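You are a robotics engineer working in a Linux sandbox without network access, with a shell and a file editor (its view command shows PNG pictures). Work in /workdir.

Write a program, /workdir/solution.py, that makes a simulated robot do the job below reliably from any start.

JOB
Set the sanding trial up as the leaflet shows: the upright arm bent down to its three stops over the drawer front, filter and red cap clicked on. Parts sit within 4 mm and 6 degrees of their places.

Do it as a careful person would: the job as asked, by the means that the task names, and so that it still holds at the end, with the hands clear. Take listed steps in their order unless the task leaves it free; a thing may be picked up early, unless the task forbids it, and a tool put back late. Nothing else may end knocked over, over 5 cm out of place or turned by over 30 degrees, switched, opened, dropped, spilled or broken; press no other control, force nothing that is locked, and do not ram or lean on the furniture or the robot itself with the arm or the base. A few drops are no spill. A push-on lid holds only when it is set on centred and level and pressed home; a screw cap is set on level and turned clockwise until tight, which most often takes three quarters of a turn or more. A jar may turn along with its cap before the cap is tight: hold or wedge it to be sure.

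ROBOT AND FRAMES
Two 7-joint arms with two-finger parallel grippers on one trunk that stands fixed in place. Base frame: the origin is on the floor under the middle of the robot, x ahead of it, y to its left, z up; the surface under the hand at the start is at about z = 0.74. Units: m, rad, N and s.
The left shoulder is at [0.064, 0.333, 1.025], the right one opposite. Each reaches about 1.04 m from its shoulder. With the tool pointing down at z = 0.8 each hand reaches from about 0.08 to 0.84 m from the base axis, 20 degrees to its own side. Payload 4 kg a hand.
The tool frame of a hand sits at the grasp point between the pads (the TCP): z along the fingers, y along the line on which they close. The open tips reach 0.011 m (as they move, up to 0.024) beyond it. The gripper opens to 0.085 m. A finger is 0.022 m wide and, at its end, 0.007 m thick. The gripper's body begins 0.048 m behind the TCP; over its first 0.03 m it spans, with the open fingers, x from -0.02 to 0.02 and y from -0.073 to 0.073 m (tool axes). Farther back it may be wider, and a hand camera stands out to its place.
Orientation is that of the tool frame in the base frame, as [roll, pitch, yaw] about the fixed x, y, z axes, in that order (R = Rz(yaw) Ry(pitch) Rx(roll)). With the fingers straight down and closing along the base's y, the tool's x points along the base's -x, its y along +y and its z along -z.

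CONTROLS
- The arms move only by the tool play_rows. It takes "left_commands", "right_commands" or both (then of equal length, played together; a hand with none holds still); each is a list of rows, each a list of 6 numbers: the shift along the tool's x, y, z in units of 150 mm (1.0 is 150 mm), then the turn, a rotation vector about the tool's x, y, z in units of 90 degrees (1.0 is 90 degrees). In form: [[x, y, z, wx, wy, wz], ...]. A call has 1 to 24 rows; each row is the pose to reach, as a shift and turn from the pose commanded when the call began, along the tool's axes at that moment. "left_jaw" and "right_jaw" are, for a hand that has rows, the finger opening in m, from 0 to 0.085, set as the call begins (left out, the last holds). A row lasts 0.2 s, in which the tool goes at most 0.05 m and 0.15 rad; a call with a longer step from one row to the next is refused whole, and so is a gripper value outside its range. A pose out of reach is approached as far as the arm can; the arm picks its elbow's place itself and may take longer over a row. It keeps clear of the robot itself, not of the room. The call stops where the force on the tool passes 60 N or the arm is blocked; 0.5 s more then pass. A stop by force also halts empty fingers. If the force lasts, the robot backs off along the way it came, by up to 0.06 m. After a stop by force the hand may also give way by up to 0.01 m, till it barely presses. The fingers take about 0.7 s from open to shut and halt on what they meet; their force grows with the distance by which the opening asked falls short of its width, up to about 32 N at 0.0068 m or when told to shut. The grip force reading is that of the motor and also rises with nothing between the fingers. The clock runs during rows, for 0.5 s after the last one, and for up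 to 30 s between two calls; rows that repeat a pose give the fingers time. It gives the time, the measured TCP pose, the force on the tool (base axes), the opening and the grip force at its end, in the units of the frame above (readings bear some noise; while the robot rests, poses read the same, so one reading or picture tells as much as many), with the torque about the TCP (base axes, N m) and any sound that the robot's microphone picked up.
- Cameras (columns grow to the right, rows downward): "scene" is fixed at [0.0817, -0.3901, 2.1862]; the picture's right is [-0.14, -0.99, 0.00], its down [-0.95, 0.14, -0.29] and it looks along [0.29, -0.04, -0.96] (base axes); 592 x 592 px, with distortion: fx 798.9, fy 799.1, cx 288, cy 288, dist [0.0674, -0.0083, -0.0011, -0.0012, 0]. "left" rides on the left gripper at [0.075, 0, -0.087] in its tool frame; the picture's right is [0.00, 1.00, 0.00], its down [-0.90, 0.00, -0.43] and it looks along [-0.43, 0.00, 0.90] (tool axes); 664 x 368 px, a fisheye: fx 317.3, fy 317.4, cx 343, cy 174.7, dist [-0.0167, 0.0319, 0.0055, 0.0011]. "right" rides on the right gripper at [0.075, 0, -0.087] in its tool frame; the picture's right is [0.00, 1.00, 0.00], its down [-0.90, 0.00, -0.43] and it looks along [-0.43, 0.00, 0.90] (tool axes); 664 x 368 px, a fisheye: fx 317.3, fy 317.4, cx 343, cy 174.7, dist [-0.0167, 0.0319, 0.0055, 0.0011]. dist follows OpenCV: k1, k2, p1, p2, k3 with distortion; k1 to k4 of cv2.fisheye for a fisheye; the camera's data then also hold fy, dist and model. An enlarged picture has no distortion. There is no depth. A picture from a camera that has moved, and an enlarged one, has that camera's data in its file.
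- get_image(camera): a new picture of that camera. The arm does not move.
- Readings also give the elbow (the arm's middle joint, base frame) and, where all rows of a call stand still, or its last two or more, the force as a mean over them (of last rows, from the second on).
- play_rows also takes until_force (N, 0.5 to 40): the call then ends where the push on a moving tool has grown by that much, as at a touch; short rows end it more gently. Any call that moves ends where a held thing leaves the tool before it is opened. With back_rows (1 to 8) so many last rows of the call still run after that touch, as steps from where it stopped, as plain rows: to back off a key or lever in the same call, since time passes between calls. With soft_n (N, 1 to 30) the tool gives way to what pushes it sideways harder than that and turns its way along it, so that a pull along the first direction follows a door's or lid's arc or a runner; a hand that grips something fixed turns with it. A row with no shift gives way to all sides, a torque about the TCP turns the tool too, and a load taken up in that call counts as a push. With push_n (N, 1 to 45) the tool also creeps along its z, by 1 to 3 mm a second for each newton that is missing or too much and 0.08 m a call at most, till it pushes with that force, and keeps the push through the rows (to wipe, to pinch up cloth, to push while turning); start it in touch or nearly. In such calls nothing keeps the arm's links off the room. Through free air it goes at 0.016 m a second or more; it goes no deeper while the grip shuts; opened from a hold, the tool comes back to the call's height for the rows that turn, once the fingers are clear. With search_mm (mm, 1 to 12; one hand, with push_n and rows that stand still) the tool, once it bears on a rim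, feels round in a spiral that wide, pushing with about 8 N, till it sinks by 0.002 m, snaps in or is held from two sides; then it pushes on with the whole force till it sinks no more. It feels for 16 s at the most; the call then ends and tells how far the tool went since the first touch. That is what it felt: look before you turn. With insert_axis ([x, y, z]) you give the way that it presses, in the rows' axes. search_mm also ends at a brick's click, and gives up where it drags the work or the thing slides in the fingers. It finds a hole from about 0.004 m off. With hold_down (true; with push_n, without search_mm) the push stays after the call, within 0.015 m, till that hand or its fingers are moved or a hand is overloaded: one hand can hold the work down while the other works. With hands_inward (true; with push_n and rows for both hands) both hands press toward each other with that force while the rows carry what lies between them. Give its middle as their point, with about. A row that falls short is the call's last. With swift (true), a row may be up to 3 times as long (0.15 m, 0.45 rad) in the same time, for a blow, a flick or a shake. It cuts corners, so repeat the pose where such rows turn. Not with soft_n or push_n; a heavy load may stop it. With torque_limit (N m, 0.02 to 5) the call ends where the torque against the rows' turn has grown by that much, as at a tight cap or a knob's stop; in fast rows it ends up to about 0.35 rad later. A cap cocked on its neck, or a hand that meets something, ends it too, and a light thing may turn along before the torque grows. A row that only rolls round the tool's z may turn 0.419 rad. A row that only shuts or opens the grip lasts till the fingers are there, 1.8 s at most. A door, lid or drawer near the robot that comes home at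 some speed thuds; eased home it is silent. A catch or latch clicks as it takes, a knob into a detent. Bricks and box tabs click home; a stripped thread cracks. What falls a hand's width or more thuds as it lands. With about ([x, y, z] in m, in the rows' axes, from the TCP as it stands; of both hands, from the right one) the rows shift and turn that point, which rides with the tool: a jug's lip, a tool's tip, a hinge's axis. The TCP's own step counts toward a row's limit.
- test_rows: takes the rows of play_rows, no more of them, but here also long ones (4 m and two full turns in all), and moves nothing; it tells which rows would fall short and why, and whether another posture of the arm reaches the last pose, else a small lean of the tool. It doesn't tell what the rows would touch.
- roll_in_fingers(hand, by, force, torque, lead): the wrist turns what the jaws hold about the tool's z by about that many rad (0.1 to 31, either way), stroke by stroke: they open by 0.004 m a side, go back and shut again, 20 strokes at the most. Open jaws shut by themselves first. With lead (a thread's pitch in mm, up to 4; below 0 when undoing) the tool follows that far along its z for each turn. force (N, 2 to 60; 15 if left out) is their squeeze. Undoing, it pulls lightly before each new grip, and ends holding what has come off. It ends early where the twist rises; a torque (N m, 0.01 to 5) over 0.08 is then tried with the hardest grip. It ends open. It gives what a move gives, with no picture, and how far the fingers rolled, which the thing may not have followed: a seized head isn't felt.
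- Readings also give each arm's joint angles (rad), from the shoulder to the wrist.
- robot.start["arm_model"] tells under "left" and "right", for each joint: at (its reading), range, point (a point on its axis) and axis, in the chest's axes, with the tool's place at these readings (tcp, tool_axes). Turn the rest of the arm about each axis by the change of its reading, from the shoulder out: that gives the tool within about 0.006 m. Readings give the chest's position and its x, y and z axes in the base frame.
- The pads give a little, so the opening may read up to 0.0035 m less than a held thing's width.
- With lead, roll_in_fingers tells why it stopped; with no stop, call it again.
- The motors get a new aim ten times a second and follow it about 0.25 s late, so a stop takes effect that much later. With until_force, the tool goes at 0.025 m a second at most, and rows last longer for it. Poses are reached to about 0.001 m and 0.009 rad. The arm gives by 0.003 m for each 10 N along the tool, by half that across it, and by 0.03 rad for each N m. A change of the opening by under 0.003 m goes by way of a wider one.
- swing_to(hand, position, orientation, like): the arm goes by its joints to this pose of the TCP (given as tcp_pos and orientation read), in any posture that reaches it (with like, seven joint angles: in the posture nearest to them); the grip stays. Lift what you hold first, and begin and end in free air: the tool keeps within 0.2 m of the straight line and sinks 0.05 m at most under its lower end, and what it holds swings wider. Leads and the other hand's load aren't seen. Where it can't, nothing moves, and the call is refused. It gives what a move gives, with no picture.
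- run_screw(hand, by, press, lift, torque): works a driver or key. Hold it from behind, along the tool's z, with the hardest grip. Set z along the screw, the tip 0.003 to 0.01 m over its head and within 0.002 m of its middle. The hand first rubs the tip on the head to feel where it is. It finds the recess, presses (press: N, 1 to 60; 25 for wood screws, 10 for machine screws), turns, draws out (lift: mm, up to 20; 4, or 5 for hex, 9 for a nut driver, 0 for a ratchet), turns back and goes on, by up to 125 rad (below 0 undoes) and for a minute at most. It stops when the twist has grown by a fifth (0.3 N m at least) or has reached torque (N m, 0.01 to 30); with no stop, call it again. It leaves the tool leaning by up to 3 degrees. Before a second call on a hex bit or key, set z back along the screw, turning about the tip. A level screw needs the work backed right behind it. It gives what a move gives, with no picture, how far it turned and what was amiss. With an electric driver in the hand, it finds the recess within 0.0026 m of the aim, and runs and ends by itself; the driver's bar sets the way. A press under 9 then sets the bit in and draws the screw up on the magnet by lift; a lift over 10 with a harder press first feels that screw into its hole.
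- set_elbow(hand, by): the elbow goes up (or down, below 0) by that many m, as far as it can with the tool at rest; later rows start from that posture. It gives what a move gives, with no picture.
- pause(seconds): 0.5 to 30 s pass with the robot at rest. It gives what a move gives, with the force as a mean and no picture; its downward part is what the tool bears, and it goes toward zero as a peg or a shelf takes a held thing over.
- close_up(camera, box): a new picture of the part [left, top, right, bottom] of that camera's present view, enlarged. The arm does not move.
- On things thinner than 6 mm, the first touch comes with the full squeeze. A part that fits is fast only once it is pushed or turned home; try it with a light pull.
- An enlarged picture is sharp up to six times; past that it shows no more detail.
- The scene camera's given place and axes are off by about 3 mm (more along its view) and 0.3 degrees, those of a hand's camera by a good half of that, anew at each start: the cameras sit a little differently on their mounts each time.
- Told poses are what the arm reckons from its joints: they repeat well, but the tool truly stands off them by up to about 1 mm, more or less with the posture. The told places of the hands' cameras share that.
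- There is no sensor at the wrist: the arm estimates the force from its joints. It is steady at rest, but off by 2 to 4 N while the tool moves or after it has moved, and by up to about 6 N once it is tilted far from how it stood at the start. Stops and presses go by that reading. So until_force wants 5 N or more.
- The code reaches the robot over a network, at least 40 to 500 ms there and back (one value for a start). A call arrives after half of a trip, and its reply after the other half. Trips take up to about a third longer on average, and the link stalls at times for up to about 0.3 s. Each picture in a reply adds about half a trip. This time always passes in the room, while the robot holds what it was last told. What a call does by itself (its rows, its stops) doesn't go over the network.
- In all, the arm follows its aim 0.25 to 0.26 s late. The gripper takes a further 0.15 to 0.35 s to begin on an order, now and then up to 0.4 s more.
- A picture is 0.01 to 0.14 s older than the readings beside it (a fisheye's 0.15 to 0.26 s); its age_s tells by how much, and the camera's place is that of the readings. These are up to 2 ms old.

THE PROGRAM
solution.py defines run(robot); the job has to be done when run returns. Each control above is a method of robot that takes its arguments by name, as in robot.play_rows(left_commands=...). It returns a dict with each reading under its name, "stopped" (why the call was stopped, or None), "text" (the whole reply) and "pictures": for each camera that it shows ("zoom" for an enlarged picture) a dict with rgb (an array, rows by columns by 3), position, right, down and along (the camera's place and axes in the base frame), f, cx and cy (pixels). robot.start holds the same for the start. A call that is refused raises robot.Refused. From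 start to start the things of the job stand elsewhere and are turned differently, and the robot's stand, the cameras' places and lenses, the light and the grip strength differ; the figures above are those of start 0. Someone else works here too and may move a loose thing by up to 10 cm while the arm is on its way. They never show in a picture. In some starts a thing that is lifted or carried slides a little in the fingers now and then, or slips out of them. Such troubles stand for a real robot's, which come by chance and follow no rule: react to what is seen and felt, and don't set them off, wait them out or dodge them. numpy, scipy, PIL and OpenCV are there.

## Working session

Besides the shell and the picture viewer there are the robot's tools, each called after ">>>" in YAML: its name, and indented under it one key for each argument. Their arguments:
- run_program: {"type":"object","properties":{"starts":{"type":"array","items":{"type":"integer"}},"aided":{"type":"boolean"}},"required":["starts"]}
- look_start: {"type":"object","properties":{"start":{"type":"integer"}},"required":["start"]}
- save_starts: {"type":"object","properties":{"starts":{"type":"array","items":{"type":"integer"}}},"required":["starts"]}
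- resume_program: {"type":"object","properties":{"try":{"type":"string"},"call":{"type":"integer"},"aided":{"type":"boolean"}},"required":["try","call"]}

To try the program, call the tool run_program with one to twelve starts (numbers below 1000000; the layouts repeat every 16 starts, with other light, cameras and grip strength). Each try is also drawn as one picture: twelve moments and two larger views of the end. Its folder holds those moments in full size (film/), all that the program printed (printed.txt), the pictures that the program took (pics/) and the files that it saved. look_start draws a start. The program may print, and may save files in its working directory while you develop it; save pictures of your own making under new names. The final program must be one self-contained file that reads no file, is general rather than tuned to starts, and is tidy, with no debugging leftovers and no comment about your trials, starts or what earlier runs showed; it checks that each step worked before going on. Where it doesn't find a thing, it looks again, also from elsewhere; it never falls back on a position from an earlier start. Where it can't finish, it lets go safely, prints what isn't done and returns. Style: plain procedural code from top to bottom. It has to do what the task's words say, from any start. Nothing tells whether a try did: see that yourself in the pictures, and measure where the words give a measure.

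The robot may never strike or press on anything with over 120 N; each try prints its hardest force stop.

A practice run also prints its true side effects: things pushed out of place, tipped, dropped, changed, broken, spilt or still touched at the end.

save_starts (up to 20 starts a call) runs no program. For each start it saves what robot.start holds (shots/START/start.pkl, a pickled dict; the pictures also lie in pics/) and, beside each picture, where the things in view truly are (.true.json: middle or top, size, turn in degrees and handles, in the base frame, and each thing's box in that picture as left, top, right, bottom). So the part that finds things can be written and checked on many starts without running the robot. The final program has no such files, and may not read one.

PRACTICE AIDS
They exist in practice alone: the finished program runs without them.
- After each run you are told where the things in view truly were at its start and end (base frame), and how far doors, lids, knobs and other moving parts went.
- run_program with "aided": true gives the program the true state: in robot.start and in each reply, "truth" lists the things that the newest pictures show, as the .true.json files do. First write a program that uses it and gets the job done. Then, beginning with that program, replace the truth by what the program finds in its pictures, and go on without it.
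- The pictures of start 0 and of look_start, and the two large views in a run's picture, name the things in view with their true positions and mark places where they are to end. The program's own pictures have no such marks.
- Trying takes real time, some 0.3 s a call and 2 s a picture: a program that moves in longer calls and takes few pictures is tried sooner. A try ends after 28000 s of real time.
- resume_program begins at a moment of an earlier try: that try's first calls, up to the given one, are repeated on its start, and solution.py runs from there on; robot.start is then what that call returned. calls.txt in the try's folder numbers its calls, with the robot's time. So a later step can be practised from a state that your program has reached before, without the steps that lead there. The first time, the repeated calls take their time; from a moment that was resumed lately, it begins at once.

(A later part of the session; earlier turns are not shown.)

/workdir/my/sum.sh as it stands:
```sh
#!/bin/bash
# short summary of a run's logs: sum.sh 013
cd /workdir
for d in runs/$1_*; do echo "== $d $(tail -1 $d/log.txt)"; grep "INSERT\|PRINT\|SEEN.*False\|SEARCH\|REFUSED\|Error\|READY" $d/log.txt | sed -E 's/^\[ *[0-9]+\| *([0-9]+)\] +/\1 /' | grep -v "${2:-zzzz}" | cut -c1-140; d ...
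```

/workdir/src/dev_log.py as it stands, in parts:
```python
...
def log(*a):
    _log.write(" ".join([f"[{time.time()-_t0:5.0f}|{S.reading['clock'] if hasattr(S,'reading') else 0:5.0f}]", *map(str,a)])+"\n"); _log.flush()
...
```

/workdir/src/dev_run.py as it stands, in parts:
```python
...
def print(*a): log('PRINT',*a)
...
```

>>> run_program:
  starts: [1,2,5,6,9,10,11,12,13,14,15,4]
  aided: true

```text
start 1: the program ran to its end; ended at 1000 s after 443 calls; force stops 0; side effects: none; picture: runs/014_start1/film.png
truly, at the start (base frame, m): bench dog middle [0.413, -0.234, 0.754], turned 21.0 degrees; bench dog middle [0.628, -0.309, 0.754], turned 172.0 degrees; bench dog middle [0.577, -0.256, 0.754], turned -163.0 degrees; bench dog middle [0.728, -0.075, 0.748], turned -74.0 degrees; back fence middle [0.619, 0.409, 0.748], turned 7.0 degrees; primed drawer front middle [0.562, 0.252, 0.761], turned 177.0 degrees; ring weight middle [0.566, -0.205, 0.758], turned 79.0 degrees; ring weight middle [0.471, -0.341, 0.746], turned 157.0 degrees; keeper cap middle [0.688, -0.217, 0.761], turned -90.0 degrees; dust filter middle [0.678, -0.167, 0.777], turned -90.0 degrees; sander head middle [0.551, -0.104, 1.117], turned to -0.0 degrees (shut 0.0, open 70.0); forearm link middle [0.639, -0.102, 1.015], turned to -0.0 degrees (shut 0.0, open 90.0); upper arm link middle [0.601, -0.102, 0.874], turned to -0.0 degrees (shut 0.0, open 20.0); trial bed middle [0.58, 0.02, 0.788], turned -90.0 degrees; trial arm kit board middle [0.58, 0.045, 0.753], turned -90.0 degrees; leaflet middle [0.879, 0.095, 0.873], turned -84.0 degrees
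truly, at the end (base frame, m): bench dog middle [0.55, -0.018, 0.77], turned -152.0 degrees; bench dog middle [0.512, 0.116, 0.77], turned -146.0 degrees; bench dog middle [0.55, 0.149, 0.77], turned 162.0 degrees; bench dog middle [0.512, 0.015, 0.77], turned -56.0 degrees; back fence middle [0.588, 0.065, 0.77], turned 90.0 degrees; primed drawer front middle [0.549, 0.065, 0.779], turned 90.0 degrees; ring weight middle [0.55, 0.065, 0.937], turned 108.0 degrees; ring weight middle [0.55, 0.065, 0.925], turned -147.0 degrees; keeper cap middle [0.55, 0.066, 0.953], turned -60.0 degrees; dust filter middle [0.55, 0.12, 0.861], turned -90.0 degrees
truly, parts that move: sander head turns from 0 (shut) to 70 (open) degrees: -0 at the start, -0 to 70 on the way, 70 at the end; forearm link turns from 0 (shut) to 90 (open) degrees: -0 at the start, -0 to 90 on the way, 90 at the end; upper arm link turns from 0 (shut) to 20 (open) degrees: -0 at the start, -0 to 20 on the way, 20 at the end

start 2: the program ran to its end; ended at 1096 s after 490 calls; force stops 0; side effects: none; picture: runs/014_start2/film.png
truly, at the start (base frame, m): bench dog middle [0.469, -0.266, 0.754], turned 136.0 degrees; bench dog middle [0.586, -0.296, 0.754], turned -30.0 degrees; bench dog middle [0.453, 0.041, 0.766], turned 172.0 degrees; bench dog middle [0.651, -0.238, 0.766], turned -4.0 degrees; back fence middle [0.445, 0.397, 0.748], turned 52.0 degrees; primed drawer front middle [0.58, 0.235, 0.761], turned 0.0 degrees; ring weight middle [0.435, -0.03, 0.752], turned -119.0 degrees; ring weight middle [0.433, -0.164, 0.752], turned 24.0 degrees; keeper cap middle [0.68, -0.269, 0.749], turned -106.0 degrees; dust filter middle [0.678, -0.167, 0.777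], turned -90.0 degrees; sander head middle [0.551, -0.105, 1.117], turned to -0.0 degrees (shut 0.0, open 70.0); forearm link middle [0.639, -0.102, 1.015], turned to -0.0 degrees (shut 0.0, open 90.0); upper arm link middle [0.601, -0.102, 0.874], turned to -0.0 degrees (shut 0.0, open 20.0); trial bed middle [0.58, 0.02, 0.788], turned -90.0 degrees; door rail middle [0.765, -0.302, 0.749], turned 0.0 degrees; trial arm kit board middle [0.58, 0.045, 0.753], turned -90.0 degrees
truly, at the end (base frame, m): bench dog middle [0.55, 0.149, 0.77], turned -179.0 degrees; bench dog middle [0.513, 0.115, 0.77], turned -1.0 degrees; bench dog middle [0.55, -0.018, 0.77], turned -128.0 degrees; bench dog middle [0.513, 0.015, 0.77], turned 111.0 degrees; back fence middle [0.588, 0.065, 0.77], turned -90.0 degrees; primed drawer front middle [0.551, 0.065, 0.779], turned 90.0 degrees; ring weight middle [0.55, 0.066, 0.925], turned 154.0 degrees; ring weight middle [0.55, 0.066, 0.937], turned -48.0 degrees; keeper cap middle [0.55, 0.065, 0.953], turned -19.0 degrees; dust filter middle [0.55, 0.119, 0.861], turned -109.0 degrees
truly, parts that move: sander head turns from 0 (shut) to 70 (open) degrees: -0 at the start, -0 to 70 on the way, 70 at the end; forearm link turns from 0 (shut) to 90 (open) degrees: -0 at the start, -0 to 90 on the way, 90 at the end; upper arm link turns from 0 (shut) to 20 (open) degrees: -0 at the start, -0 to 20 on the way, 20 at the end

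start 5: the program ran to its end; ended at 810 s after 392 calls; force stops 0; side effects: none; picture: runs/014_start5/film.png
truly, at the start (base frame, m): bench dog middle [0.342, -0.284, 0.754], turned 167.0 degrees; bench dog middle [0.404, -0.198, 0.766], turned 45.0 degrees; bench dog middle [0.586, -0.214, 0.754], turned 105.0 degrees; bench dog middle [0.254, -0.257, 0.754], turned -78.0 degrees; back fence middle [0.418, 0.415, 0.748], turned 178.0 degrees; primed drawer front middle [0.38, 0.235, 0.761], turned 0.0 degrees; ring weight middle [0.582, -0.143, 0.746], turned 33.0 degrees; ring weight middle [0.418, -0.322, 0.746], turned 147.0 degrees; keeper cap middle [0.49, -0.235, 0.761], turned 56.0 degrees; dust filter middle [0.478, -0.167, 0.777], turned -90.0 degrees; forearm link middle [0.439, -0.102, 1.015], turned to -0.0 degrees (shut 0.0, open 90.0); upper arm link middle [0.401, -0.102, 0.874], turned to -0.0 degrees (shut 0.0, open 20.0); sander head middle [0.351, -0.104, 1.117], turned to -0.0 degrees (shut 0.0, open 70.0); leaflet middle [0.648, 0.138, 0.873], turned -83.0 degrees; door rail middle [0.565, -0.302, 0.749], turned 0.0 degrees; door rail middle [0.565, -0.378, 0.749], turned 0.0 degrees
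truly, at the end (base frame, m): bench dog middle [0.35, 0.149, 0.77], turned -122.0 degrees; bench dog middle [0.312, 0.015, 0.77], turned 55.0 degrees; bench dog middle [0.35, -0.018, 0.77], turned 56.0 degrees; bench dog middle [0.312, 0.116, 0.77], turned -62.0 degrees; back fence middle [0.388, 0.065, 0.77], turned -90.0 degrees; primed drawer front middle [0.35, 0.066, 0.779], turned -90.0 degrees; ring weight middle [0.35, 0.065, 0.937], turned 78.0 degrees; ring weight middle [0.35, 0.066, 0.925], turned -140.0 degrees; keeper cap middle [0.35, 0.066, 0.953], turned 116.0 degrees; dust filter middle [0.35, 0.12, 0.861], turned -120.0 degrees
truly, parts that move: forearm link turns from 0 (shut) to 90 (open) degrees: -0 at the start, -0 to 90 on the way, 90 at the end; upper arm link turns from 0 (shut) to 20 (open) degrees: -0 at the start, -0 to 20 on the way, 20 at the end; sander head turns from 0 (shut) to 70 (open) degrees: -0 at the start, -0 to 70 on the way, 70 at the end

start 6: the program ran to its end; ended at 686 s after 328 calls; force stops 0; side effects: none; picture: runs/014_start6/film.png
truly, at the start (base frame, m): bench dog middle [0.365, -0.555, 0.766], turned -63.0 degrees; bench dog middle [0.475, -0.413, 0.754], turned -132.0 degrees; bench dog middle [0.336, -0.728, 0.754], turned 14.0 degrees; bench dog middle [0.372, -0.807, 0.754], turned -155.0 degrees; back fence middle [0.826, -0.3, 0.754], turned -18.0 degrees; primed drawer front middle [0.763, -0.405, 0.761], turned -40.0 degrees; ring weight middle [0.296, -0.563, 0.746], turned -157.0 degrees; ring weight middle [0.297, -0.786, 0.746], turned 33.0 degrees; keeper cap middle [0.474, -0.781, 0.761], turned -135.0 degrees; dust filter middle [0.503, -0.739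, 0.777], turned -135.0 degrees; sander head middle [0.457, -0.605, 1.117], turned to -0.0 degrees (shut 0.0, open 70.0); forearm link middle [0.521, -0.665, 1.015], turned to -0.0 degrees (shut 0.0, open 90.0); upper arm link middle [0.494, -0.639, 0.874], turned to -0.0 degrees (shut 0.0, open 20.0); trial bed middle [0.566, -0.538, 0.788], turned -135.0 degrees; trial arm kit board middle [0.583, -0.52, 0.753], turned -135.0 degrees
truly, at the end (base frame, m): bench dog middle [0.515, -0.493, 0.77], turned 101.0 degrees; bench dog middle [0.518, -0.543, 0.77], turned -72.0 degrees; bench dog middle [0.585, -0.422, 0.77], turned 72.0 degrees; bench dog middle [0.636, -0.425, 0.77], turned -95.0 degrees; back fence middle [0.603, -0.511, 0.77], turned -135.0 degrees; primed drawer front middle [0.577, -0.484, 0.779], turned -135.0 degrees; ring weight middle [0.576, -0.485, 0.937], turned -113.0 degrees; ring weight middle [0.576, -0.485, 0.925], turned 95.0 degrees; keeper cap middle [0.577, -0.484, 0.953], turned -105.0 degrees; dust filter middle [0.615, -0.446, 0.861], turned -105.0 degrees
truly, parts that move: sander head turns from 0 (shut) to 70 (open) degrees: -0 at the start, -0 to 70 on the way, 70 at the end; forearm link turns from 0 (shut) to 90 (open) degrees: -0 at the start, -0 to 90 on the way, 90 at the end; upper arm link turns from 0 (shut) to 20 (open) degrees: -0 at the start, -0 to 20 on the way, 20 at the end

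start 9: the program ran to its end; ended at 733 s after 375 calls; force stops 0; side effects: none; picture: runs/014_start9/film.png
truly, at the start (base frame, m): bench dog middle [0.646, 0.476, 0.748], turned -89.0 degrees; bench dog middle [0.624, 0.335, 0.754], turned -32.0 degrees; bench dog middle [0.269, 0.264, 0.754], turned -48.0 degrees; bench dog middle [0.481, 0.351, 0.766], turned -108.0 degrees; back fence middle [0.328, 0.861, 0.763], turned 21.0 degrees; primed drawer front middle [0.43, 0.785, 0.761], turned 0.0 degrees; ring weight middle [0.428, 0.205, 0.746], turned -44.0 degrees; ring weight middle [0.455, 0.286, 0.746], turned 165.0 degrees; keeper cap middle [0.526, 0.326, 0.761], turned 126.0 degrees; dust filter middle [0.528, 0.383, 0.777], turned -90.0 degrees; sander head middle [0.401, 0.445, 1.117], turned to -0.0 degrees (shut 0.0, open 70.0); forearm link middle [0.489, 0.448, 1.015], turned to -0.0 degrees (shut 0.0, open 90.0); upper arm link middle [0.451, 0.448, 0.874], turned to -0.0 degrees (shut 0.0, open 20.0); trial bed middle [0.43, 0.57, 0.788], turned -90.0 degrees; trial arm kit board middle [0.43, 0.595, 0.753], turned -90.0 degrees; drilled hinge stile middle [0.655, 0.02, 0.749], turned 0.0 degrees
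truly, at the end (base frame, m): bench dog middle [0.363, 0.666, 0.77], turned 56.0 degrees; bench dog middle [0.4, 0.699, 0.77], turned 11.0 degrees; bench dog middle [0.362, 0.566, 0.77], turned 57.0 degrees; bench dog middle [0.4, 0.532, 0.77], turned 63.0 degrees; back fence middle [0.438, 0.615, 0.77], turned -90.0 degrees; primed drawer front middle [0.4, 0.616, 0.779], turned -90.0 degrees; ring weight middle [0.4, 0.615, 0.925], turned 32.0 degrees; ring weight middle [0.4, 0.615, 0.937], turned -138.0 degrees; keeper cap middle [0.4, 0.615, 0.953], turned 171.0 degrees; dust filter middle [0.4, 0.669, 0.861], turned -88.0 degrees; forearm link middle [0.489, 0.562, 0.915], turned to 90.0 degrees (shut 0.0, open 90.0); sander head middle [0.401, 0.618, 0.85], turned to 70.0 degrees (shut 0.0, open 70.0); upper arm link middle [0.451, 0.473, 0.87], turned to 20.0 degrees (shut 0.0, open 20.0)
truly, parts that move: sander head turns from 0 (shut) to 70 (open) degrees: -0 at the start, -0 to 70 on the way, 70 at the end; forearm link turns from 0 (shut) to 90 (open) degrees: -0 at the start, -0 to 90 on the way, 90 at the end; upper arm link turns from 0 (shut) to 20 (open) degrees: -0 at the start, -0 to 20 on the way, 20 at the end

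start 10: the program ran to its end; ended at 988 s after 498 calls; force stops 0; side effects: none; picture: runs/014_start10/film.png
truly, at the start (base frame, m): bench dog middle [0.272, -0.327, 0.754], turned 68.0 degrees; bench dog middle [0.589, -0.214, 0.754], turned 56.0 degrees; bench dog middle [0.568, -0.165, 0.754], turned 175.0 degrees; bench dog middle [0.287, -0.137, 0.754], turned -41.0 degrees; back fence middle [0.332, 0.346, 0.748], turned 16.0 degrees; primed drawer front middle [0.43, 0.185, 0.761], turned 0.0 degrees; ring weight middle [0.269, -0.203, 0.746], turned -121.0 degrees; ring weight middle [0.453, -0.399, 0.746], turned 156.0 degrees; keeper cap middle [0.531, -0.31, 0.749], turned 12.0 degrees; dust filter middle [0.528, -0.217, 0.777], turned -90.0 degrees; sander head middle [0.401, -0.154, 1.117], turned to -0.0 degrees (shut 0.0, open 70.0); forearm link middle [0.489, -0.152, 1.015], turned to -0.0 degrees (shut 0.0, open 90.0); upper arm link middle [0.451, -0.152, 0.874], turned to -0.0 degrees (shut 0.0, open 20.0); door rail middle [0.615, -0.352, 0.749], turned 0.0 degrees; door rail middle [0.615, -0.428, 0.749], turned 0.0 degrees; trial bed middle [0.43, -0.03, 0.788], turned -90.0 degrees
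truly, at the end (base frame, m): bench dog middle [0.362, 0.065, 0.77], turned 127.0 degrees; bench dog middle [0.4, 0.099, 0.77], turned 147.0 degrees; bench dog middle [0.363, -0.035, 0.77], turned -152.0 degrees; bench dog middle [0.4, -0.069, 0.77], turned -144.0 degrees; back fence middle [0.438, 0.015, 0.77], turned -90.0 degrees; primed drawer front middle [0.4, 0.015, 0.779], turned -90.0 degrees; ring weight middle [0.4, 0.016, 0.937], turned -179.0 degrees; ring weight middle [0.4, 0.015, 0.925], turned -126.0 degrees; keeper cap middle [0.4, 0.015, 0.953], turned 90.0 degrees; dust filter middle [0.4, 0.069, 0.861], turned -120.0 degrees
truly, parts that move: sander head turns from 0 (shut) to 70 (open) degrees: -0 at the start, -0 to 70 on the way, 70 at the end; forearm link turns from 0 (shut) to 90 (open) degrees: -0 at the start, -0 to 90 on the way, 90 at the end; upper arm link turns from 0 (shut) to 20 (open) degrees: -0 at the start, -0 to 20 on the way, 20 at the end

start 11: the program ran to its end; ended at 749 s after 357 calls; force stops 0; side effects: none; picture: runs/014_start11/film.png
truly, at the start (base frame, m): bench dog middle [0.592, -0.261, 0.754], turned -168.0 degrees; bench dog middle [0.453, -0.362, 0.754], turned 133.0 degrees; bench dog middle [0.425, -0.327, 0.754], turned -24.0 degrees; bench dog middle [0.296, 0.027, 0.754], turned 167.0 degrees; back fence middle [0.425, 0.311, 0.754], turned 156.0 degrees; primed drawer front middle [0.43, 0.185, 0.761], turned 0.0 degrees; ring weight middle [0.462, -0.274, 0.758], turned 104.0 degrees; ring weight middle [0.267, -0.186, 0.746], turned -164.0 degrees; keeper cap middle [0.538, -0.267, 0.761], turned -90.0 degrees; dust filter middle [0.542, -0.216, 0.777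], turned -3.0 degrees; forearm link middle [0.489, -0.152, 1.015], turned to -0.0 degrees (shut 0.0, open 90.0); sander head middle [0.401, -0.154, 1.117], turned to -0.0 degrees (shut 0.0, open 70.0); upper arm link middle [0.451, -0.152, 0.874], turned to -0.0 degrees (shut 0.0, open 20.0); trial bed middle [0.43, -0.03, 0.788], turned -90.0 degrees; trial arm kit board middle [0.43, -0.005, 0.753], turned -90.0 degrees; door rail middle [0.615, -0.352, 0.749], turned 0.0 degrees
truly, at the end (base frame, m): bench dog middle [0.362, -0.034, 0.77], turned 116.0 degrees; bench dog middle [0.363, 0.066, 0.77], turned 147.0 degrees; bench dog middle [0.4, 0.099, 0.77], turned 30.0 degrees; bench dog middle [0.4, -0.068, 0.77], turned 63.0 degrees; back fence middle [0.438, 0.016, 0.77], turned 90.0 degrees; primed drawer front middle [0.4, 0.016, 0.779], turned -91.0 degrees; ring weight middle [0.401, 0.016, 0.925], turned 165.0 degrees; ring weight middle [0.4, 0.016, 0.937], turned 121.0 degrees; keeper cap middle [0.4, 0.015, 0.953], turned -30.0 degrees; dust filter middle [0.4, 0.069, 0.861], turned -63.0 degrees
truly, parts that move: forearm link turns from 0 (shut) to 90 (open) degrees: -0 at the start, -0 to 90 on the way, 90 at the end; sander head turns from 0 (shut) to 70 (open) degrees: -0 at the start, -0 to 70 on the way, 70 at the end; upper arm link turns from 0 (shut) to 20 (open) degrees: -0 at the start, -0 to 20 on the way, 20 at the end

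start 12: the program ran to its end; ended at 794 s after 413 calls; force stops 0; side effects: none; picture: runs/014_start12/film.png
truly, at the start (base frame, m): bench dog middle [0.555, -0.324, 0.754], turned 67.0 degrees; bench dog middle [0.315, -0.137, 0.754], turned 92.0 degrees; bench dog middle [0.352, -0.124, 0.766], turned 47.0 degrees; bench dog middle [0.338, -0.206, 0.751], turned 148.0 degrees; back fence middle [0.412, 0.381, 0.754], turned -156.0 degrees; primed drawer front middle [0.48, 0.235, 0.761], turned 0.0 degrees; ring weight middle [0.65, -0.184, 0.746], turned -110.0 degrees; ring weight middle [0.457, -0.309, 0.746], turned -97.0 degrees; keeper cap middle [0.588, -0.217, 0.761], turned -90.0 degrees; dust filter middle [0.578, -0.167, 0.777], turned -90.0 degrees; sander head middle [0.451, -0.104, 1.117], turned to -0.0 degrees (shut 0.0, open 70.0); forearm link middle [0.539, -0.102, 1.015], turned to -0.0 degrees (shut 0.0, open 90.0); upper arm link middle [0.501, -0.102, 0.874], turned to -0.0 degrees (shut 0.0, open 20.0); door rail middle [0.665, -0.378, 0.749], turned 0.0 degrees; door rail middle [0.667, -0.313, 0.749], turned -2.0 degrees; plain stile middle [0.705, -0.454, 0.749], turned 0.0 degrees
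truly, at the end (base frame, m): bench dog middle [0.413, 0.115, 0.77], turned 111.0 degrees; bench dog middle [0.413, 0.015, 0.77], turned 138.0 degrees; bench dog middle [0.45, -0.018, 0.77], turned 33.0 degrees; bench dog middle [0.45, 0.149, 0.77], turned -152.0 degrees; back fence middle [0.488, 0.066, 0.77], turned 90.0 degrees; primed drawer front middle [0.45, 0.066, 0.779], turned -90.0 degrees; ring weight middle [0.45, 0.065, 0.937], turned -81.0 degrees; ring weight middle [0.45, 0.065, 0.925], turned -53.0 degrees; keeper cap middle [0.45, 0.065, 0.953], turned -64.0 degrees; dust filter middle [0.45, 0.119, 0.861], turned -120.0 degrees
truly, parts that move: sander head turns from 0 (shut) to 70 (open) degrees: -0 at the start, -0 to 70 on the way, 70 at the end; forearm link turns from 0 (shut) to 90 (open) degrees: -0 at the start, -0 to 90 on the way, 90 at the end; upper arm link turns from 0 (shut) to 20 (open) degrees: -0 at the start, -0 to 20 on the way, 20 at the end

start 13: the program ran to its end; ended at 793 s after 383 calls; force stops 0; side effects: none; picture: runs/014_start13/film.png
truly, at the start (base frame, m): bench dog middle [0.506, -0.063, 0.766], turned -5.0 degrees; bench dog middle [0.449, -0.212, 0.766], turned 83.0 degrees; bench dog middle [0.231, -0.144, 0.754], turned -1.0 degrees; bench dog middle [0.463, -0.26, 0.748], turned -15.0 degrees; back fence middle [0.38, 0.31, 0.767], turned 0.0 degrees; primed drawer front middle [0.38, 0.235, 0.761], turned 0.0 degrees; ring weight middle [0.21, -0.023, 0.746], turned 37.0 degrees; ring weight middle [0.331, -0.284, 0.746], turned 37.0 degrees; keeper cap middle [0.482, -0.229, 0.761], turned 90.0 degrees; dust filter middle [0.478, -0.167, 0.777], turned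 -90.0 degrees; forearm link middle [0.439, -0.102, 1.015], turned to -0.0 degrees (shut 0.0, open 90.0); sander head middle [0.351, -0.104, 1.117], turned to -0.0 degrees (shut 0.0, open 70.0); upper arm link middle [0.401, -0.102, 0.874], turned to -0.0 degrees (shut 0.0, open 20.0); door rail middle [0.54, -0.296, 0.749], turned 4.0 degrees; door rail middle [0.565, -0.378, 0.749], turned 0.0 degrees; trial bed middle [0.38, 0.02, 0.788], turned -90.0 degrees
truly, at the end (base frame, m): bench dog middle [0.35, -0.018, 0.77], turned 80.0 degrees; bench dog middle [0.313, 0.116, 0.77], turned 105.0 degrees; bench dog middle [0.313, 0.016, 0.77], turned 11.0 degrees; bench dog middle [0.35, 0.149, 0.77], turned -102.0 degrees; back fence middle [0.388, 0.066, 0.77], turned -90.0 degrees; primed drawer front middle [0.35, 0.066, 0.779], turned -90.0 degrees; ring weight middle [0.35, 0.066, 0.937], turned 21.0 degrees; ring weight middle [0.349, 0.065, 0.925], turned 127.0 degrees; keeper cap middle [0.35, 0.066, 0.953], turned 134.0 degrees; dust filter middle [0.35, 0.12, 0.861], turned -120.0 degrees
truly, parts that move: forearm link turns from 0 (shut) to 90 (open) degrees: -0 at the start, -0 to 90 on the way, 90 at the end; sander head turns from 0 (shut) to 70 (open) degrees: -0 at the start, -0 to 70 on the way, 70 at the end; upper arm link turns from 0 (shut) to 20 (open) degrees: -0 at the start, -0 to 20 on the way, 20 at the end

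start 14: the program ran to its end; ended at 919 s after 421 calls; force stops 0; side effects: none; picture: runs/014_start14/film.png
truly, at the start (base frame, m): bench dog middle [0.632, -0.563, 0.752], turned 130.0 degrees; bench dog middle [0.312, -0.595, 0.754], turned -117.0 degrees; bench dog middle [0.372, -0.689, 0.754], turned -139.0 degrees; bench dog middle [0.312, -0.669, 0.754], turned 94.0 degrees; back fence middle [0.823, -0.201, 0.754], turned -76.0 degrees; primed drawer front middle [0.682, -0.279, 0.761], turned -45.0 degrees; ring weight middle [0.305, -0.432, 0.746], turned -61.0 degrees; ring weight middle [0.369, -0.617, 0.758], turned -144.0 degrees; keeper cap middle [0.439, -0.701, 0.761], turned 75.0 degrees; dust filter middle [0.467, -0.633, 0.777], turned -135.0 degrees; sander head middle [0.422, -0.499, 1.117], turned to -0.0 degrees (shut 0.0, open 70.0); forearm link middle [0.485, -0.559, 1.015], turned to -0.0 degrees (shut 0.0, open 90.0); upper arm link middle [0.459, -0.533, 0.874], turned to -0.0 degrees (shut 0.0, open 20.0); trial bed middle [0.53, -0.431, 0.788], turned -135.0 degrees; trial arm kit board middle [0.548, -0.414, 0.753], turned -135.0 degrees
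truly, at the end (base frame, m): bench dog middle [0.55, -0.316, 0.77], turned 11.0 degrees; bench dog middle [0.482, -0.438, 0.77], turned 35.0 degrees; bench dog middle [0.48, -0.387, 0.77], turned -36.0 degrees; bench dog middle [0.601, -0.319, 0.77], turned 169.0 degrees; back fence middle [0.568, -0.405, 0.77], turned -135.0 degrees; primed drawer front middle [0.542, -0.378, 0.779], turned -135.0 degrees; ring weight middle [0.542, -0.379, 0.937], turned -74.0 degrees; ring weight middle [0.541, -0.379, 0.925], turned -84.0 degrees; keeper cap middle [0.541, -0.378, 0.953], turned 119.0 degrees; dust filter middle [0.58, -0.34, 0.861], turned -165.0 degrees
truly, parts that move: sander head turns from 0 (shut) to 70 (open) degrees: -0 at the start, -0 to 70 on the way, 70 at the end; forearm link turns from 0 (shut) to 90 (open) degrees: -0 at the start, -0 to 90 on the way, 90 at the end; upper arm link turns from 0 (shut) to 20 (open) degrees: -0 at the start, -0 to 20 on the way, 20 at the end

start 15: the program ran to its end; ended at 802 s after 379 calls; force stops 0; side effects: none; picture: runs/014_start15/film.png
truly, at the start (base frame, m): bench dog middle [0.605, -0.257, 0.748], turned 116.0 degrees; bench dog middle [0.485, -0.293, 0.754], turned -109.0 degrees; bench dog middle [0.625, -0.153, 0.754], turned 160.0 degrees; bench dog middle [0.308, -0.038, 0.754], turned 16.0 degrees; back fence middle [0.372, 0.293, 0.76], turned 95.0 degrees; primed drawer front middle [0.48, 0.235, 0.761], turned 0.0 degrees; ring weight middle [0.711, -0.159, 0.746], turned 125.0 degrees; ring weight middle [0.407, -0.287, 0.746], turned -8.0 degrees; keeper cap middle [0.571, -0.21, 0.761], turned 56.0 degrees; dust filter middle [0.578, -0.167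, 0.777], turned -90.0 degrees; forearm link middle [0.539, -0.102, 1.015], turned to -0.0 degrees (shut 0.0, open 90.0); upper arm link middle [0.501, -0.102, 0.874], turned to -0.0 degrees (shut 0.0, open 20.0); sander head middle [0.451, -0.104, 1.117], turned to -0.0 degrees (shut 0.0, open 70.0); trial bed middle [0.48, 0.02, 0.788], turned -90.0 degrees; trial arm kit board middle [0.48, 0.045, 0.753], turned -90.0 degrees; leaflet middle [0.777, 0.117, 0.873], turned -77.0 degrees
truly, at the end (base frame, m): bench dog middle [0.45, 0.149, 0.77], turned 79.0 degrees; bench dog middle [0.412, 0.115, 0.77], turned -51.0 degrees; bench dog middle [0.412, 0.016, 0.77], turned -94.0 degrees; bench dog middle [0.45, -0.018, 0.77], turned 59.0 degrees; back fence middle [0.488, 0.065, 0.77], turned -90.0 degrees; primed drawer front middle [0.45, 0.065, 0.779], turned -90.0 degrees; ring weight middle [0.45, 0.065, 0.937], turned 155.0 degrees; ring weight middle [0.45, 0.065, 0.925], turned 52.0 degrees; keeper cap middle [0.45, 0.065, 0.953], turned 86.0 degrees; dust filter middle [0.45, 0.119, 0.861], turned 117.0 degrees
truly, parts that move: forearm link turns from 0 (shut) to 90 (open) degrees: -0 at the start, -0 to 90 on the way, 90 at the end; upper arm link turns from 0 (shut) to 20 (open) degrees: -0 at the start, -0 to 20 on the way, 20 at the end; sander head turns from 0 (shut) to 70 (open) degrees: -0 at the start, -0 to 70 on the way, 70 at the end

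start 4: the program ran to its end; ended at 1187 s after 460 calls; force stops 0; side effects: none; picture: runs/014_start4/film.png
truly, at the start (base frame, m): bench dog middle [0.377, -0.009, 0.754], turned -33.0 degrees; bench dog middle [0.463, -0.204, 0.754], turned 165.0 degrees; bench dog middle [0.506, -0.222, 0.754], turned 39.0 degrees; bench dog middle [0.569, -0.186, 0.766], turned 28.0 degrees; back fence middle [0.469, 0.434, 0.754], turned -17.0 degrees; primed drawer front middle [0.559, 0.295, 0.761], turned -4.0 degrees; ring weight middle [0.378, -0.238, 0.746], turned 167.0 degrees; ring weight middle [0.744, -0.116, 0.746], turned -154.0 degrees; keeper cap middle [0.651, -0.178, 0.761], turned 25.0 degrees; dust filter middle [0.628, -0.117, 0.777], turned -90.0 degrees; sander head middle [0.501, -0.054, 1.117], turned to -0.0 degrees (shut 0.0, open 70.0); forearm link middle [0.589, -0.052, 1.015], turned to -0.0 degrees (shut 0.0, open 90.0); upper arm link middle [0.551, -0.052, 0.874], turned to -0.0 degrees (shut 0.0, open 20.0); trial arm kit board middle [0.53, 0.095, 0.753], turned -90.0 degrees; trial bed middle [0.53, 0.07, 0.788], turned -90.0 degrees; leaflet middle [0.782, 0.141, 0.873], turned -90.0 degrees
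truly, at the end (base frame, m): bench dog middle [0.5, 0.032, 0.77], turned -19.0 degrees; bench dog middle [0.462, 0.065, 0.77], turned -10.0 degrees; bench dog middle [0.5, 0.198, 0.77], turned -142.0 degrees; bench dog middle [0.462, 0.165, 0.77], turned 147.0 degrees; back fence middle [0.538, 0.115, 0.77], turned -90.0 degrees; primed drawer front middle [0.524, 0.238, 0.773], turned -3.0 degrees; ring weight middle [0.378, -0.238, 0.746], turned 167.0 degrees; ring weight middle [0.744, -0.116, 0.746], turned -154.0 degrees; keeper cap middle [0.651, -0.178, 0.761], turned 25.0 degrees; dust filter middle [0.628, -0.117, 0.777], turned -90.0 degrees
truly, parts that move: sander head turns from 0 (shut) to 70 (open) degrees: -0 at the start, -0 to -0 on the way, -0 at the end; forearm link turns from 0 (shut) to 90 (open) degrees: -0 at the start, -0 to -0 on the way, -0 at the end; upper arm link turns from 0 (shut) to 20 (open) degrees: -0 at the start, -0 to -0 on the way, -0 at the end
```

```bash
cd /workdir && mkdir -p bak && cp -r src bak/src_014; my/sum.sh 014 "INSERT.*True\|READY.*{}\|is set up" | cut -c1-130
```

```text
== runs/014_start1 [ 1392| 1000] END
781 PRINT Setback: the filter is no longer where it was
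802 SEARCH filter
== runs/014_start10 [ 1452|  988] END
455 PRINT Setback: the dog is not between the fingers
457 SEARCH dog
493 #221 swing_to REFUSED it found no way there; nothing moved {'hand': 'right', 'position': [0.6119823309206807, 0.23991234189264
496 #222 swing_to REFUSED it found no way there; nothing moved {'hand': 'right', 'position': [0.42109952508739434, 0.1142804674442
581 #273 swing_to REFUSED it found no way there; nothing moved {'hand': 'right', 'position': [0.43196665286051095, 0.2422184514087
== runs/014_start11 [ 1061|  749] END
== runs/014_start12 [ 1162|  794] END
372 #160 swing_to REFUSED it found no way there; nothing moved {'hand': 'left', 'position': [0.43082244211239273, 0.14386614306868
698 PRINT Setback: the cap is no longer where it was
716 SEARCH cap
== runs/014_start13 [ 1174|  793] END
== runs/014_start14 [ 1386|  918] END
445 PRINT Setback: the dog slipped out of the fingers
447 SEARCH dog
== runs/014_start15 [ 1167|  802] END
== runs/014_start2 [ 1532| 1096] END
595 PRINT Setback: a swing fell short (stopped (left hand): the held thing left the tool; the commanded pose is now the measured o
595 PRINT Setback: the drawer front slipped out of the fingers
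595 SEARCH drawer front
756 PRINT Setback: a swing fell short (stopped (right hand): the held thing left the tool; the commanded pose is now the measured 
756 PRINT Setback: the filter slipped out of the fingers
772 SEARCH filter
== runs/014_start4 [ 1525| 1186] END
374 PRINT Setback: the dog is no longer where it was
376 SEARCH dog
656 PRINT Setback: a swing fell short (stopped (left hand): the held thing left the tool; the commanded pose is now the measured o
656 PRINT Setback: the drawer front slipped out of the fingers
656 SEARCH drawer front
679 PRINT Setback: the drawer front cannot be gripped where it lies
679 SEARCH drawer front
738 PRINT Setback: the drawer front is not between the fingers
740 SEARCH drawer front
766 PRINT Setback: the drawer front cannot be gripped where it lies
766 SEARCH drawer front
810 PRINT Setback: the drawer front is not between the fingers
812 SEARCH drawer front
837 PRINT Setback: the drawer front cannot be gripped where it lies
837 SEARCH drawer front
883 PRINT Setback: the drawer front slipped out of the fingers
883 SEARCH drawer front
984 PRINT Setback: the drawer front cannot be gripped where it lies
984 SEARCH drawer front
999 PRINT Setback: the drawer front cannot be gripped where it lies
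999 SEARCH drawer front
1085 PRINT Setback: the drawer front cannot be gripped where it lies
1085 SEARCH drawer front
1099 PRINT Setback: the drawer front cannot be gripped where it lies
1099 SEARCH drawer front
1181 PRINT Setback: the drawer front cannot be gripped where it lies
1186 PRINT Not done: drawer front, bending the arm, filter, ring, cap
== runs/014_start5 [ 1172|  810] END
== runs/014_start6 [ 1053|  686] END
== runs/014_start9 [ 1085|  733] END
528 PRINT Setback: the filter is no longer where it was
550 SEARCH filter
```

```bash
cd /workdir && grep -n "drawer" runs/014_start4/log.txt | cut -c1-190 | head -30
```

```text
104:[  388|  295] FIT drawer front 2 [-0.225   0.0285  0.7679] -> [-0.2246  0.0287  0.7613] [ 0.01 -0.01  1.  ] score 0.95 lead 0.95
315:[  820|  624] CARRY drawer front
316:[  820|  624] PICK drawer front [-0.2246  0.0287  0.7613] left final 1>0 tip [ 0.  0. 11.] w 58.0
325:[  842|  646]   GLANCE drawer front  tool [-0.2 -0.6 -0.1] rot [ 0.  -0.2 -0.2] sup far 0.95 near 0.95 err [-0.2  0.2  0.4] tilt -0
331:[  850|  651]   HOLD drawer front  tool [ 0.3  0.5 -0. ] rot [-0.3 -0.3 -0.1] sup far 0.84 near 0.84 err [-0.3  0.2  0.9] tilt -0
336:[  858|  656] PRINT Setback: the drawer front slipped out of the fingers
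337:[  858|  656] CARRY drawer front
338:[  858|  656] SEARCH drawer front
348:[  887|  679] FIT drawer front 2 [-0.1618 -0.008   0.7795] -> [-0.1623 -0.0066  0.7755] [-0.53  0.03  0.85] score 0.90 lead 0.90
349:[  888|  679] PRINT Setback: the drawer front cannot be gripped where it lies
350:[  888|  679] CARRY drawer front
351:[  888|  679] SEARCH drawer front
360:[  918|  707] FIT drawer front 2 [-0.1621 -0.0081  0.7837] -> [-0.1594 -0.0073  0.7678] [-0.25  0.01  0.97] score 0.57 lead 0.57
364:[  923|  713] FIT drawer front 3 [-0.1621 -0.0081  0.7837] -> [-0.1596 -0.0075  0.7677] [-0.25  0.01  0.97] score 0.61 lead 0.61
365:[  923|  713] PICK drawer front [-0.1596 -0.0075  0.7677] left final 15>0 tip [-4. -0. 11.] w 58.0
370:[  941|  729]   GLANCE drawer front  tool [ 0.1  1.7 -0.5] rot [-0.  -0.1 -0.1] sup far 0.53 near 0.53 err [-1.  -1.1 -7.2] tilt 18
378:[  950|  738] PRINT Setback: the drawer front is not between the fingers
380:[  951|  740] CARRY drawer front
381:[  951|  740] SEARCH drawer front
391:[  982|  762] FIT drawer front 2 [-0.1626 -0.0069  0.7828] -> [-0.1597 -0.0071  0.7724] [-0.24  0.01  0.97] score 0.53 lead 0.53
394:[  989|  766] FIT drawer front 3 [-0.1626 -0.0069  0.7828] -> [-0.1635 -0.0067  0.7749] [-0.52  0.03  0.86] score 0.83 lead 0.83
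395:[  989|  766] PRINT Setback: the drawer front cannot be gripped where it lies
396:[  989|  766] CARRY drawer front
397:[  989|  766] SEARCH drawer front
406:[ 1022|  786] FIT drawer front 2 [-0.1609 -0.0077  0.7809] -> [-0.1609 -0.0075  0.7673] [-0.22  0.01  0.98] score 0.75 lead 0.75
407:[ 1022|  786] PICK drawer front [-0.1609 -0.0075  0.7673] left final 13>0 tip [-4. -0. 12.] w 58.0
414:[ 1041|  802]   GLANCE drawer front  tool [-0.1  1.8 -0.4] rot [-0. -0. -0.] sup far 0.52 near 0.52 err [-0.7 -0.4 -7.7] tilt 18
420:[ 1051|  810] PRINT Setback: the drawer front is not between the fingers
422:[ 1053|  812] CARRY drawer front
423:[ 1053|  812] SEARCH drawer front
```

```bash
cd /workdir && cat > my/hold.py <<'E'
import re,sys,glob,numpy as np
V=lambda s:np.array(s.split(),float)
for kindw in ('dog','fence','drawer','ring','filter','cap'):
  E=[[],[]]
  for f in sorted(glob.glob(f'runs/{sys.argv[1]}_*/log.txt')):
    k=0
    for l in open(f):
        if 'PICK' in l: k=0; pk=re.search(r'\d+>\d+',l).group()
        m=re.search(r'HOLD (\w+).*tool \[(.*?)\] rot \[(.*?)\] sup far (\S+) near (\S+)(?: err \[(.*?)\] tilt (\S+))?',l)
        if m and m[1]==kindw:
            d=V(m[2]); e=V(m[6]) if m[6] else np.zeros(3); E[min(k,1)].append(e)
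            if 'NONE' in l or np.abs(e).max()>1.9 or np.abs(d).max()>2.3 or abs(float(m[7] or 0))>3: print(f.split('/')[1][9:],pk,k,re.sub(' +',' ',l[15:].strip()))
            k+=1
  print('==',kindw,[ (len(e),np.mean(e,0).round(1),np.std(e,0).round(1)) for e in E])
E
python3 my/hold.py 014 | cut -c1-200; grep -h "INSERT" runs/014_*/log.txt | wc -l; grep -h "push_n" runs/014_*/log.txt | grep -o "{'push_n[^}]*}" | sort | uniq -c
```

```text
1 15>1 1 HOLD dog tool [0. 0.1 0.4] rot [-0. 0. 0.] sup far 0.66 near 0.65 err [ 0.6 -1.8 -0.2] tilt 7
1 0>0 0 HOLD dog tool [ 0.1 0.1 -0. ] rot [-0. 0. -0.] sup far 0.61 near 0.58 err [ 2.1 -0.1 -1.9] tilt -0
1 0>0 1 HOLD dog tool [-0. 0. -0.6] rot [ 0. 0. -0.] sup far 0.78 near 0.76 err [ 2.5 0.4 -1.7] tilt -0
1 15>15 1 HOLD dog tool [-0. 0.1 -0.1] rot [0. 0. 0.] sup far 0.78 near 0.78 err [ 0.8 -0.1 2.5] tilt -0
10 12>75 1 HOLD dog tool [-0.6 0.1 0.1] rot [-0. -0. -0.] sup far 0.76 near 0.78 err [-0. -0.5 0.7] tilt 4
12 21>0 1 HOLD dog tool [-0. 0.2 -0.8] rot [-0.1 -0.1 -0. ] sup far 0.77 near 0.77 err [ 2.2 -0.6 -1.6] tilt 1
13 4>4 0 HOLD dog tool [-0.7 -0.1 0. ] rot [ 0. 0. -0.] sup far 0.55 near 0.52 err [ 1. -0.9 0.4] tilt -4
13 4>4 1 HOLD dog tool [-0. 0.2 -0.2] rot [-0.1 0. 0.1] sup far 0.88 near 0.87 err [ 1.2 -0.1 0.4] tilt -4
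13 15>75 0 HOLD dog tool [-1.5 -0. 0.3] rot [-0. -0.1 -0. ] sup far 0.74 near 0.69 err [ 2. -0.4 -1.5] tilt -0
14 20>15 1 HOLD dog tool [-0.3 -0.3 -0.8] rot [ 0.1 -0. -0. ] sup far 0.55 near 0.54 err [-1.6 -2. 2.1] tilt 2
14 15>75 1 HOLD dog tool [0. 0. 0.] rot [-0. 0. -0.] sup far 0.54 near 0.52 err [0.5 1.1 3.5] tilt 2
14 16>75 1 HOLD dog tool [ 0.4 0.2 -0.1] rot [-0. 0. -0.1] sup far 0.64 near 0.65 err [3.4 1.3 0.2] tilt 2
14 0>0 0 HOLD dog tool [-0.6 -0.3 -0. ] rot [-0. 0. -0.] sup far 0.65 near 0.65 err [ 2.4 -0.2 -0.7] tilt -0
14 0>0 1 HOLD dog tool [ 0.5 -0.1 4.1] rot [-0. -0.3 0. ] sup far 0.74 near 0.51 err [ 3.2 -0.4 -1.6] tilt -0
14 0>0 2 HOLD dog tool [-0. 0. -0.2] rot [ 0. -0. 0.] sup far 0.72 near 0.73 err [ 2.6 -0.1 -1.3] tilt -0
14 15>15 0 HOLD dog tool [ 0.2 0.1 -0.1] rot [-0. 0. 0.] sup far 0.79 near 0.78 err [ 0.8 2.1 -1.7] tilt -0
15 0>0 0 HOLD dog tool [-0.7 0.1 -0. ] rot [ 0. -0. 0.] sup far 0.86 near 0.86 err [ 2.2 -0.8 -0. ] tilt 0
6 15>15 1 HOLD dog tool [ 0.3 -0.1 0.9] rot [-0. -0. -0.] sup far 0.67 near 0.67 err [ 2.4 -0.4 -2.2] tilt 2
== dog [(57, array([ 0.5, -0.1, -0.2]), array([0.7, 0.7, 0.7])), (58, array([ 0.7, -0.3, -0.1]), array([1. , 0.7, 1. ]))]
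13 6>0 0 HOLD fence tool [-0.3 0.4 -0. ] rot [ 0.1 -0.1 -0.1] sup far 0.74 near 0.72 err [-0.8 0.2 0.9] tilt -6
13 6>0 1 HOLD fence tool [0. 0.3 0. ] rot [ 0.1 -0.1 0.1] sup far 0.78 near 0.78 err [-0.5 0.9 0.7] tilt 6
14 19>75 0 HOLD fence tool [-0.1 0.1 -0. ] rot [-0.1 0. 0.1] sup far 0.63 near 0.61 err [1.3 0.4 0.6] tilt 12
14 75>15 1 HOLD fence tool [ 0.1 -0. 0.6] rot [-0.1 0.2 -0.5] sup far 0.85 near 0.78 err [-2. -0.5 3.2] tilt 2
== fence [(17, array([ 0.1, -0.1,  0. ]), array([0.5, 0.6, 0.7])), (17, array([-0.3, -0. ,  0.4]), array([0.8, 0.7, 1. ]))]
11 0>0 1 HOLD drawer front tool [0.1 0.3 0.1] rot [-0. 0. -0.2] sup far 0.66 near 0.60 err [ 0.1 -0.6 2.1] tilt -0
14 0>0 0 HOLD drawer front tool [-0.1 0.4 -0. ] rot [-0. -0.3 0.1] sup far 0.87 near 0.86 err [-0.6 2.4 0.8] tilt -0
15 0>0 1 HOLD drawer front tool [-0.1 0.2 -0.2] rot [-0. 0. -0.] sup far 0.64 near 0.47 err [ 0.5 -0.4 2.1] tilt -0
4 12>0 0 HOLD drawer front NONE tool [0. 0. 0.] rot [0. 0. 0.] sup far 0.23 near 0.21 err [-2. 4.4 -1.3] tilt 21
== drawer [(14, array([-0.5,  0.5,  0.6]), array([0.6, 1.3, 0.7])), (11, array([-0.2,  0.1,  0.9]), array([0.6, 0.5, 0.6]))]
1 0>0 1 HOLD ring tool [-0.1 0.1 4.6] rot [-0. 0.6 -0. ] sup far 0.70 near 0.45 err [0.5 0.2 1. ] tilt -1
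10 0>0 1 HOLD ring tool [ 0.1 -0.1 0.9] rot [0. 0. 0.] sup far 0.73 near 0.64 err [ 2.4 -0.1 -1.3] tilt -0
14 0>0 0 HOLD ring tool [-0.6 -0.2 -0. ] rot [ 0. -0.2 0. ] sup far 0.64 near 0.54 err [ 3.2 0.2 -1.4] tilt -0
14 0>0 1 HOLD ring tool [ 0.1 -0.2 0.5] rot [ 0.1 -0. 0. ] sup far 0.68 near 0.60 err [ 3.2 1. -1.8] tilt -0
14 0>0 0 HOLD ring tool [-0.6 0.1 -0.1] rot [-0. -0.2 0. ] sup far 0.85 near 0.78 err [ 1. 2.6 -1.2] tilt -0
== ring [(22, array([ 0.6,  0.2, -0.1]), array([0.8, 0.7, 0.7])), (23, array([0.7, 0.2, 0. ]), array([1. , 0.5, 1. ]))]
15 0>0 1 HOLD filter tool [ 0.3 -0.2 4.9] rot [ 0.2 0.1 -0. ] sup far 0.72 near 0.60 err [-0.1 0.9 -0.4] tilt -0
== filter [(12, array([ 0.2, -0.1, -0.1]), array([0.6, 0.8, 0.5])), (12, array([0.2, 0.3, 0. ]), array([0.5, 0.5, 0.5]))]
14 0>0 0 HOLD cap tool [ 0.1 -0.3 0. ] rot [-0. -0. -0.] sup far 0.57 near 0.57 err [ 1.6 2.2 -0.1] tilt 1
14 0>0 1 HOLD cap tool [0. 0.4 0.4] rot [0. 0. 0.] sup far 0.40 near 0.40 err [ 1.2 2.2 -0.8] tilt 1
2 15>75 0 HOLD cap tool [-0.7 0.1 0.1] rot [ 0.1 -0.1 -0.1] sup far 0.48 near 0.47 err [ 2. -0.2 -1.1] tilt 0
== cap [(14, array([ 0.9,  0.2, -0.4]), array([0.6, 0.7, 0.6])), (14, array([ 0.6,  0.1, -0.4]), array([0.6, 0.8, 0.9]))]
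115
     17 {'push_n': 13}
     16 {'push_n': 20}
      4 {'push_n': 9, 'search_mm': 4}
```

```bash
cd /workdir && grep -B12 "not between" runs/014_start10/log.txt | cut -c15-170 | grep -v "swing_to\|close_up"; grep -h -B1 REFUSED runs/014_start1[02]/log.txt | sed -E 's/([0-9]\.[0-9]{2})[0-9]+/\1/g; s/it found no way there; nothing moved//' | cut -c15-220; grep "FIT dog" runs/014_start10/log.txt | cut -c15-
```

```text
#193 play_rows right n1 {'right_jaw': 0.023} at [0.1409 0.1489 0.8612] F [0.7, 1.1, -2.5] open 0.0235 grip 0.0   1.3s
#194 play_rows right n3 {} at [0.1412 0.149  0.8132] F [-0.7, -0.8, 0.2] open 0.0235 grip 0.1   1.1s
  GLANCE dog  tool [-1.2 -0.9  0.3] rot [-0.  0.  0.] sup far 0.91 near 0.92 err [ 0.6  1.4 -1.5] tilt -0
#196 play_rows right n1 {} at [0.1401 0.1477 0.8123] F [-1.6, 1.1, 0.2] open 0.0235 grip 0.2   0.9s
#197 play_rows right n1 {} at [0.1401 0.1482 0.8134] F [-0.7, 0.1, -1.9] open 0.0235 grip 0.1   0.8s
#198 play_rows right n8 {'until_force': 7} at [0.1345 0.1408 0.7795] F [-1.7, 0.0, 0.1] open 0.0235 grip 0.1   1.9s
  FEEL short 0.9
#199 play_rows right n1 {'right_jaw': 0.007000000000000001} at [0.1346 0.1408 0.7795] F [-1.7, -0.6, -0.1] open 0.0073 grip 0.1   0.8s
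#200 play_rows right n1 {'right_jaw': 0.023} at [0.1346 0.1408 0.7795] F [-1.6, -0.4, -0.2] open 0.0232 grip 0.0   1.0s
PRINT Setback: the dog is not between the fingers
#221 swing_to right [0.63 0.05 0.97] q [ 0.52  0.66  0.15  1.32 -0.64  0.77 -0.91] dq 0.02   4.5s
#221 swing_to REFUSED  {'hand': 'right', 'position': [0.61, 0.23, 1.01], 'like': [0.87, 0.69, 0.00, 1.46, -1.33, -0.17, -0.36], 'orientation': [-2.11, 0.01, -0.91]}
#222 play_rows right n11 {} at [-0.26  0.18  1.01] F [0.5, 0.6, -2.7] open 0.01 grip 24.1   4.0s
#222 swing_to REFUSED  {'hand': 'right', 'position': [0.42, 0.11, 0.91], 'like': [1.23, 0.73, -0.11, 1.60, -2.03, -1.11, 0.18], 'orientation': [-2.47, -0.58, -1.15]}

#273 swing_to right [0.45 0.25 0.9  ] q [ 1.16  0.74  0.4   1.6  -1.34  0.39 -0.09] dq 0.06   4.9s
#273 swing_to REFUSED  {'hand': 'right', 'position': [0.43, 0.24, 0.88], 'like': [1.23, 0.73, 0.08, 1.61, -1.98, -0.42, 0.44], 'orientation': [-2.48, -0.36, -0.62]}

#160 swing_to left [0.51 0.22 0.90] q [ 0.59  0.6  -0.04  1.72  0.72  1.08  2.08] dq 0.02   3.4s
#160 swing_to REFUSED  {'hand': 'left', 'position': [0.43, 0.14, 0.87], 'like': [1.26, 0.97, 0.00, 2.39, 1.67, 1.32, 2.90], 'orientation': [3.14, -1.30, 0.26]}
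FIT dog 2 [ 0.2972 -0.1595  0.7593] -> [ 0.2969 -0.1583  0.7604] [0. 0. 1.] score 1.00 lead 0.42
FIT dog 2 [0.1842 0.1598 0.7609] -> [0.1833 0.1593 0.7605] [0. 0. 1.] score 1.02 lead 0.54
FIT dog 2 [0.1343 0.1384 0.7583] -> [0.1349 0.1379 0.7597] [0. 0. 1.] score 1.07 lead 0.26
FIT dog 2 [ 0.106  -0.1423  0.7594] -> [ 0.1068 -0.1429  0.7603] [0. 0. 1.] score 1.02 lead 0.41
FIT dog 2 [0.2025 0.174  0.7563] -> [0.1971 0.1785 0.7466] [ 0. -0. -1.] score 0.93 lead 0.29
FIT dog 2 [ 0.085 -0.065  0.778] -> [ 0.0839 -0.0649  0.778 ] [0.72 0.7  0.02] score 0.88 lead 0.41
FIT dog 2 [-0.045 -0.03   0.778] -> [-0.0452 -0.0298  0.7776] [0.47 0.88 0.06] score 0.87 lead 0.44
```

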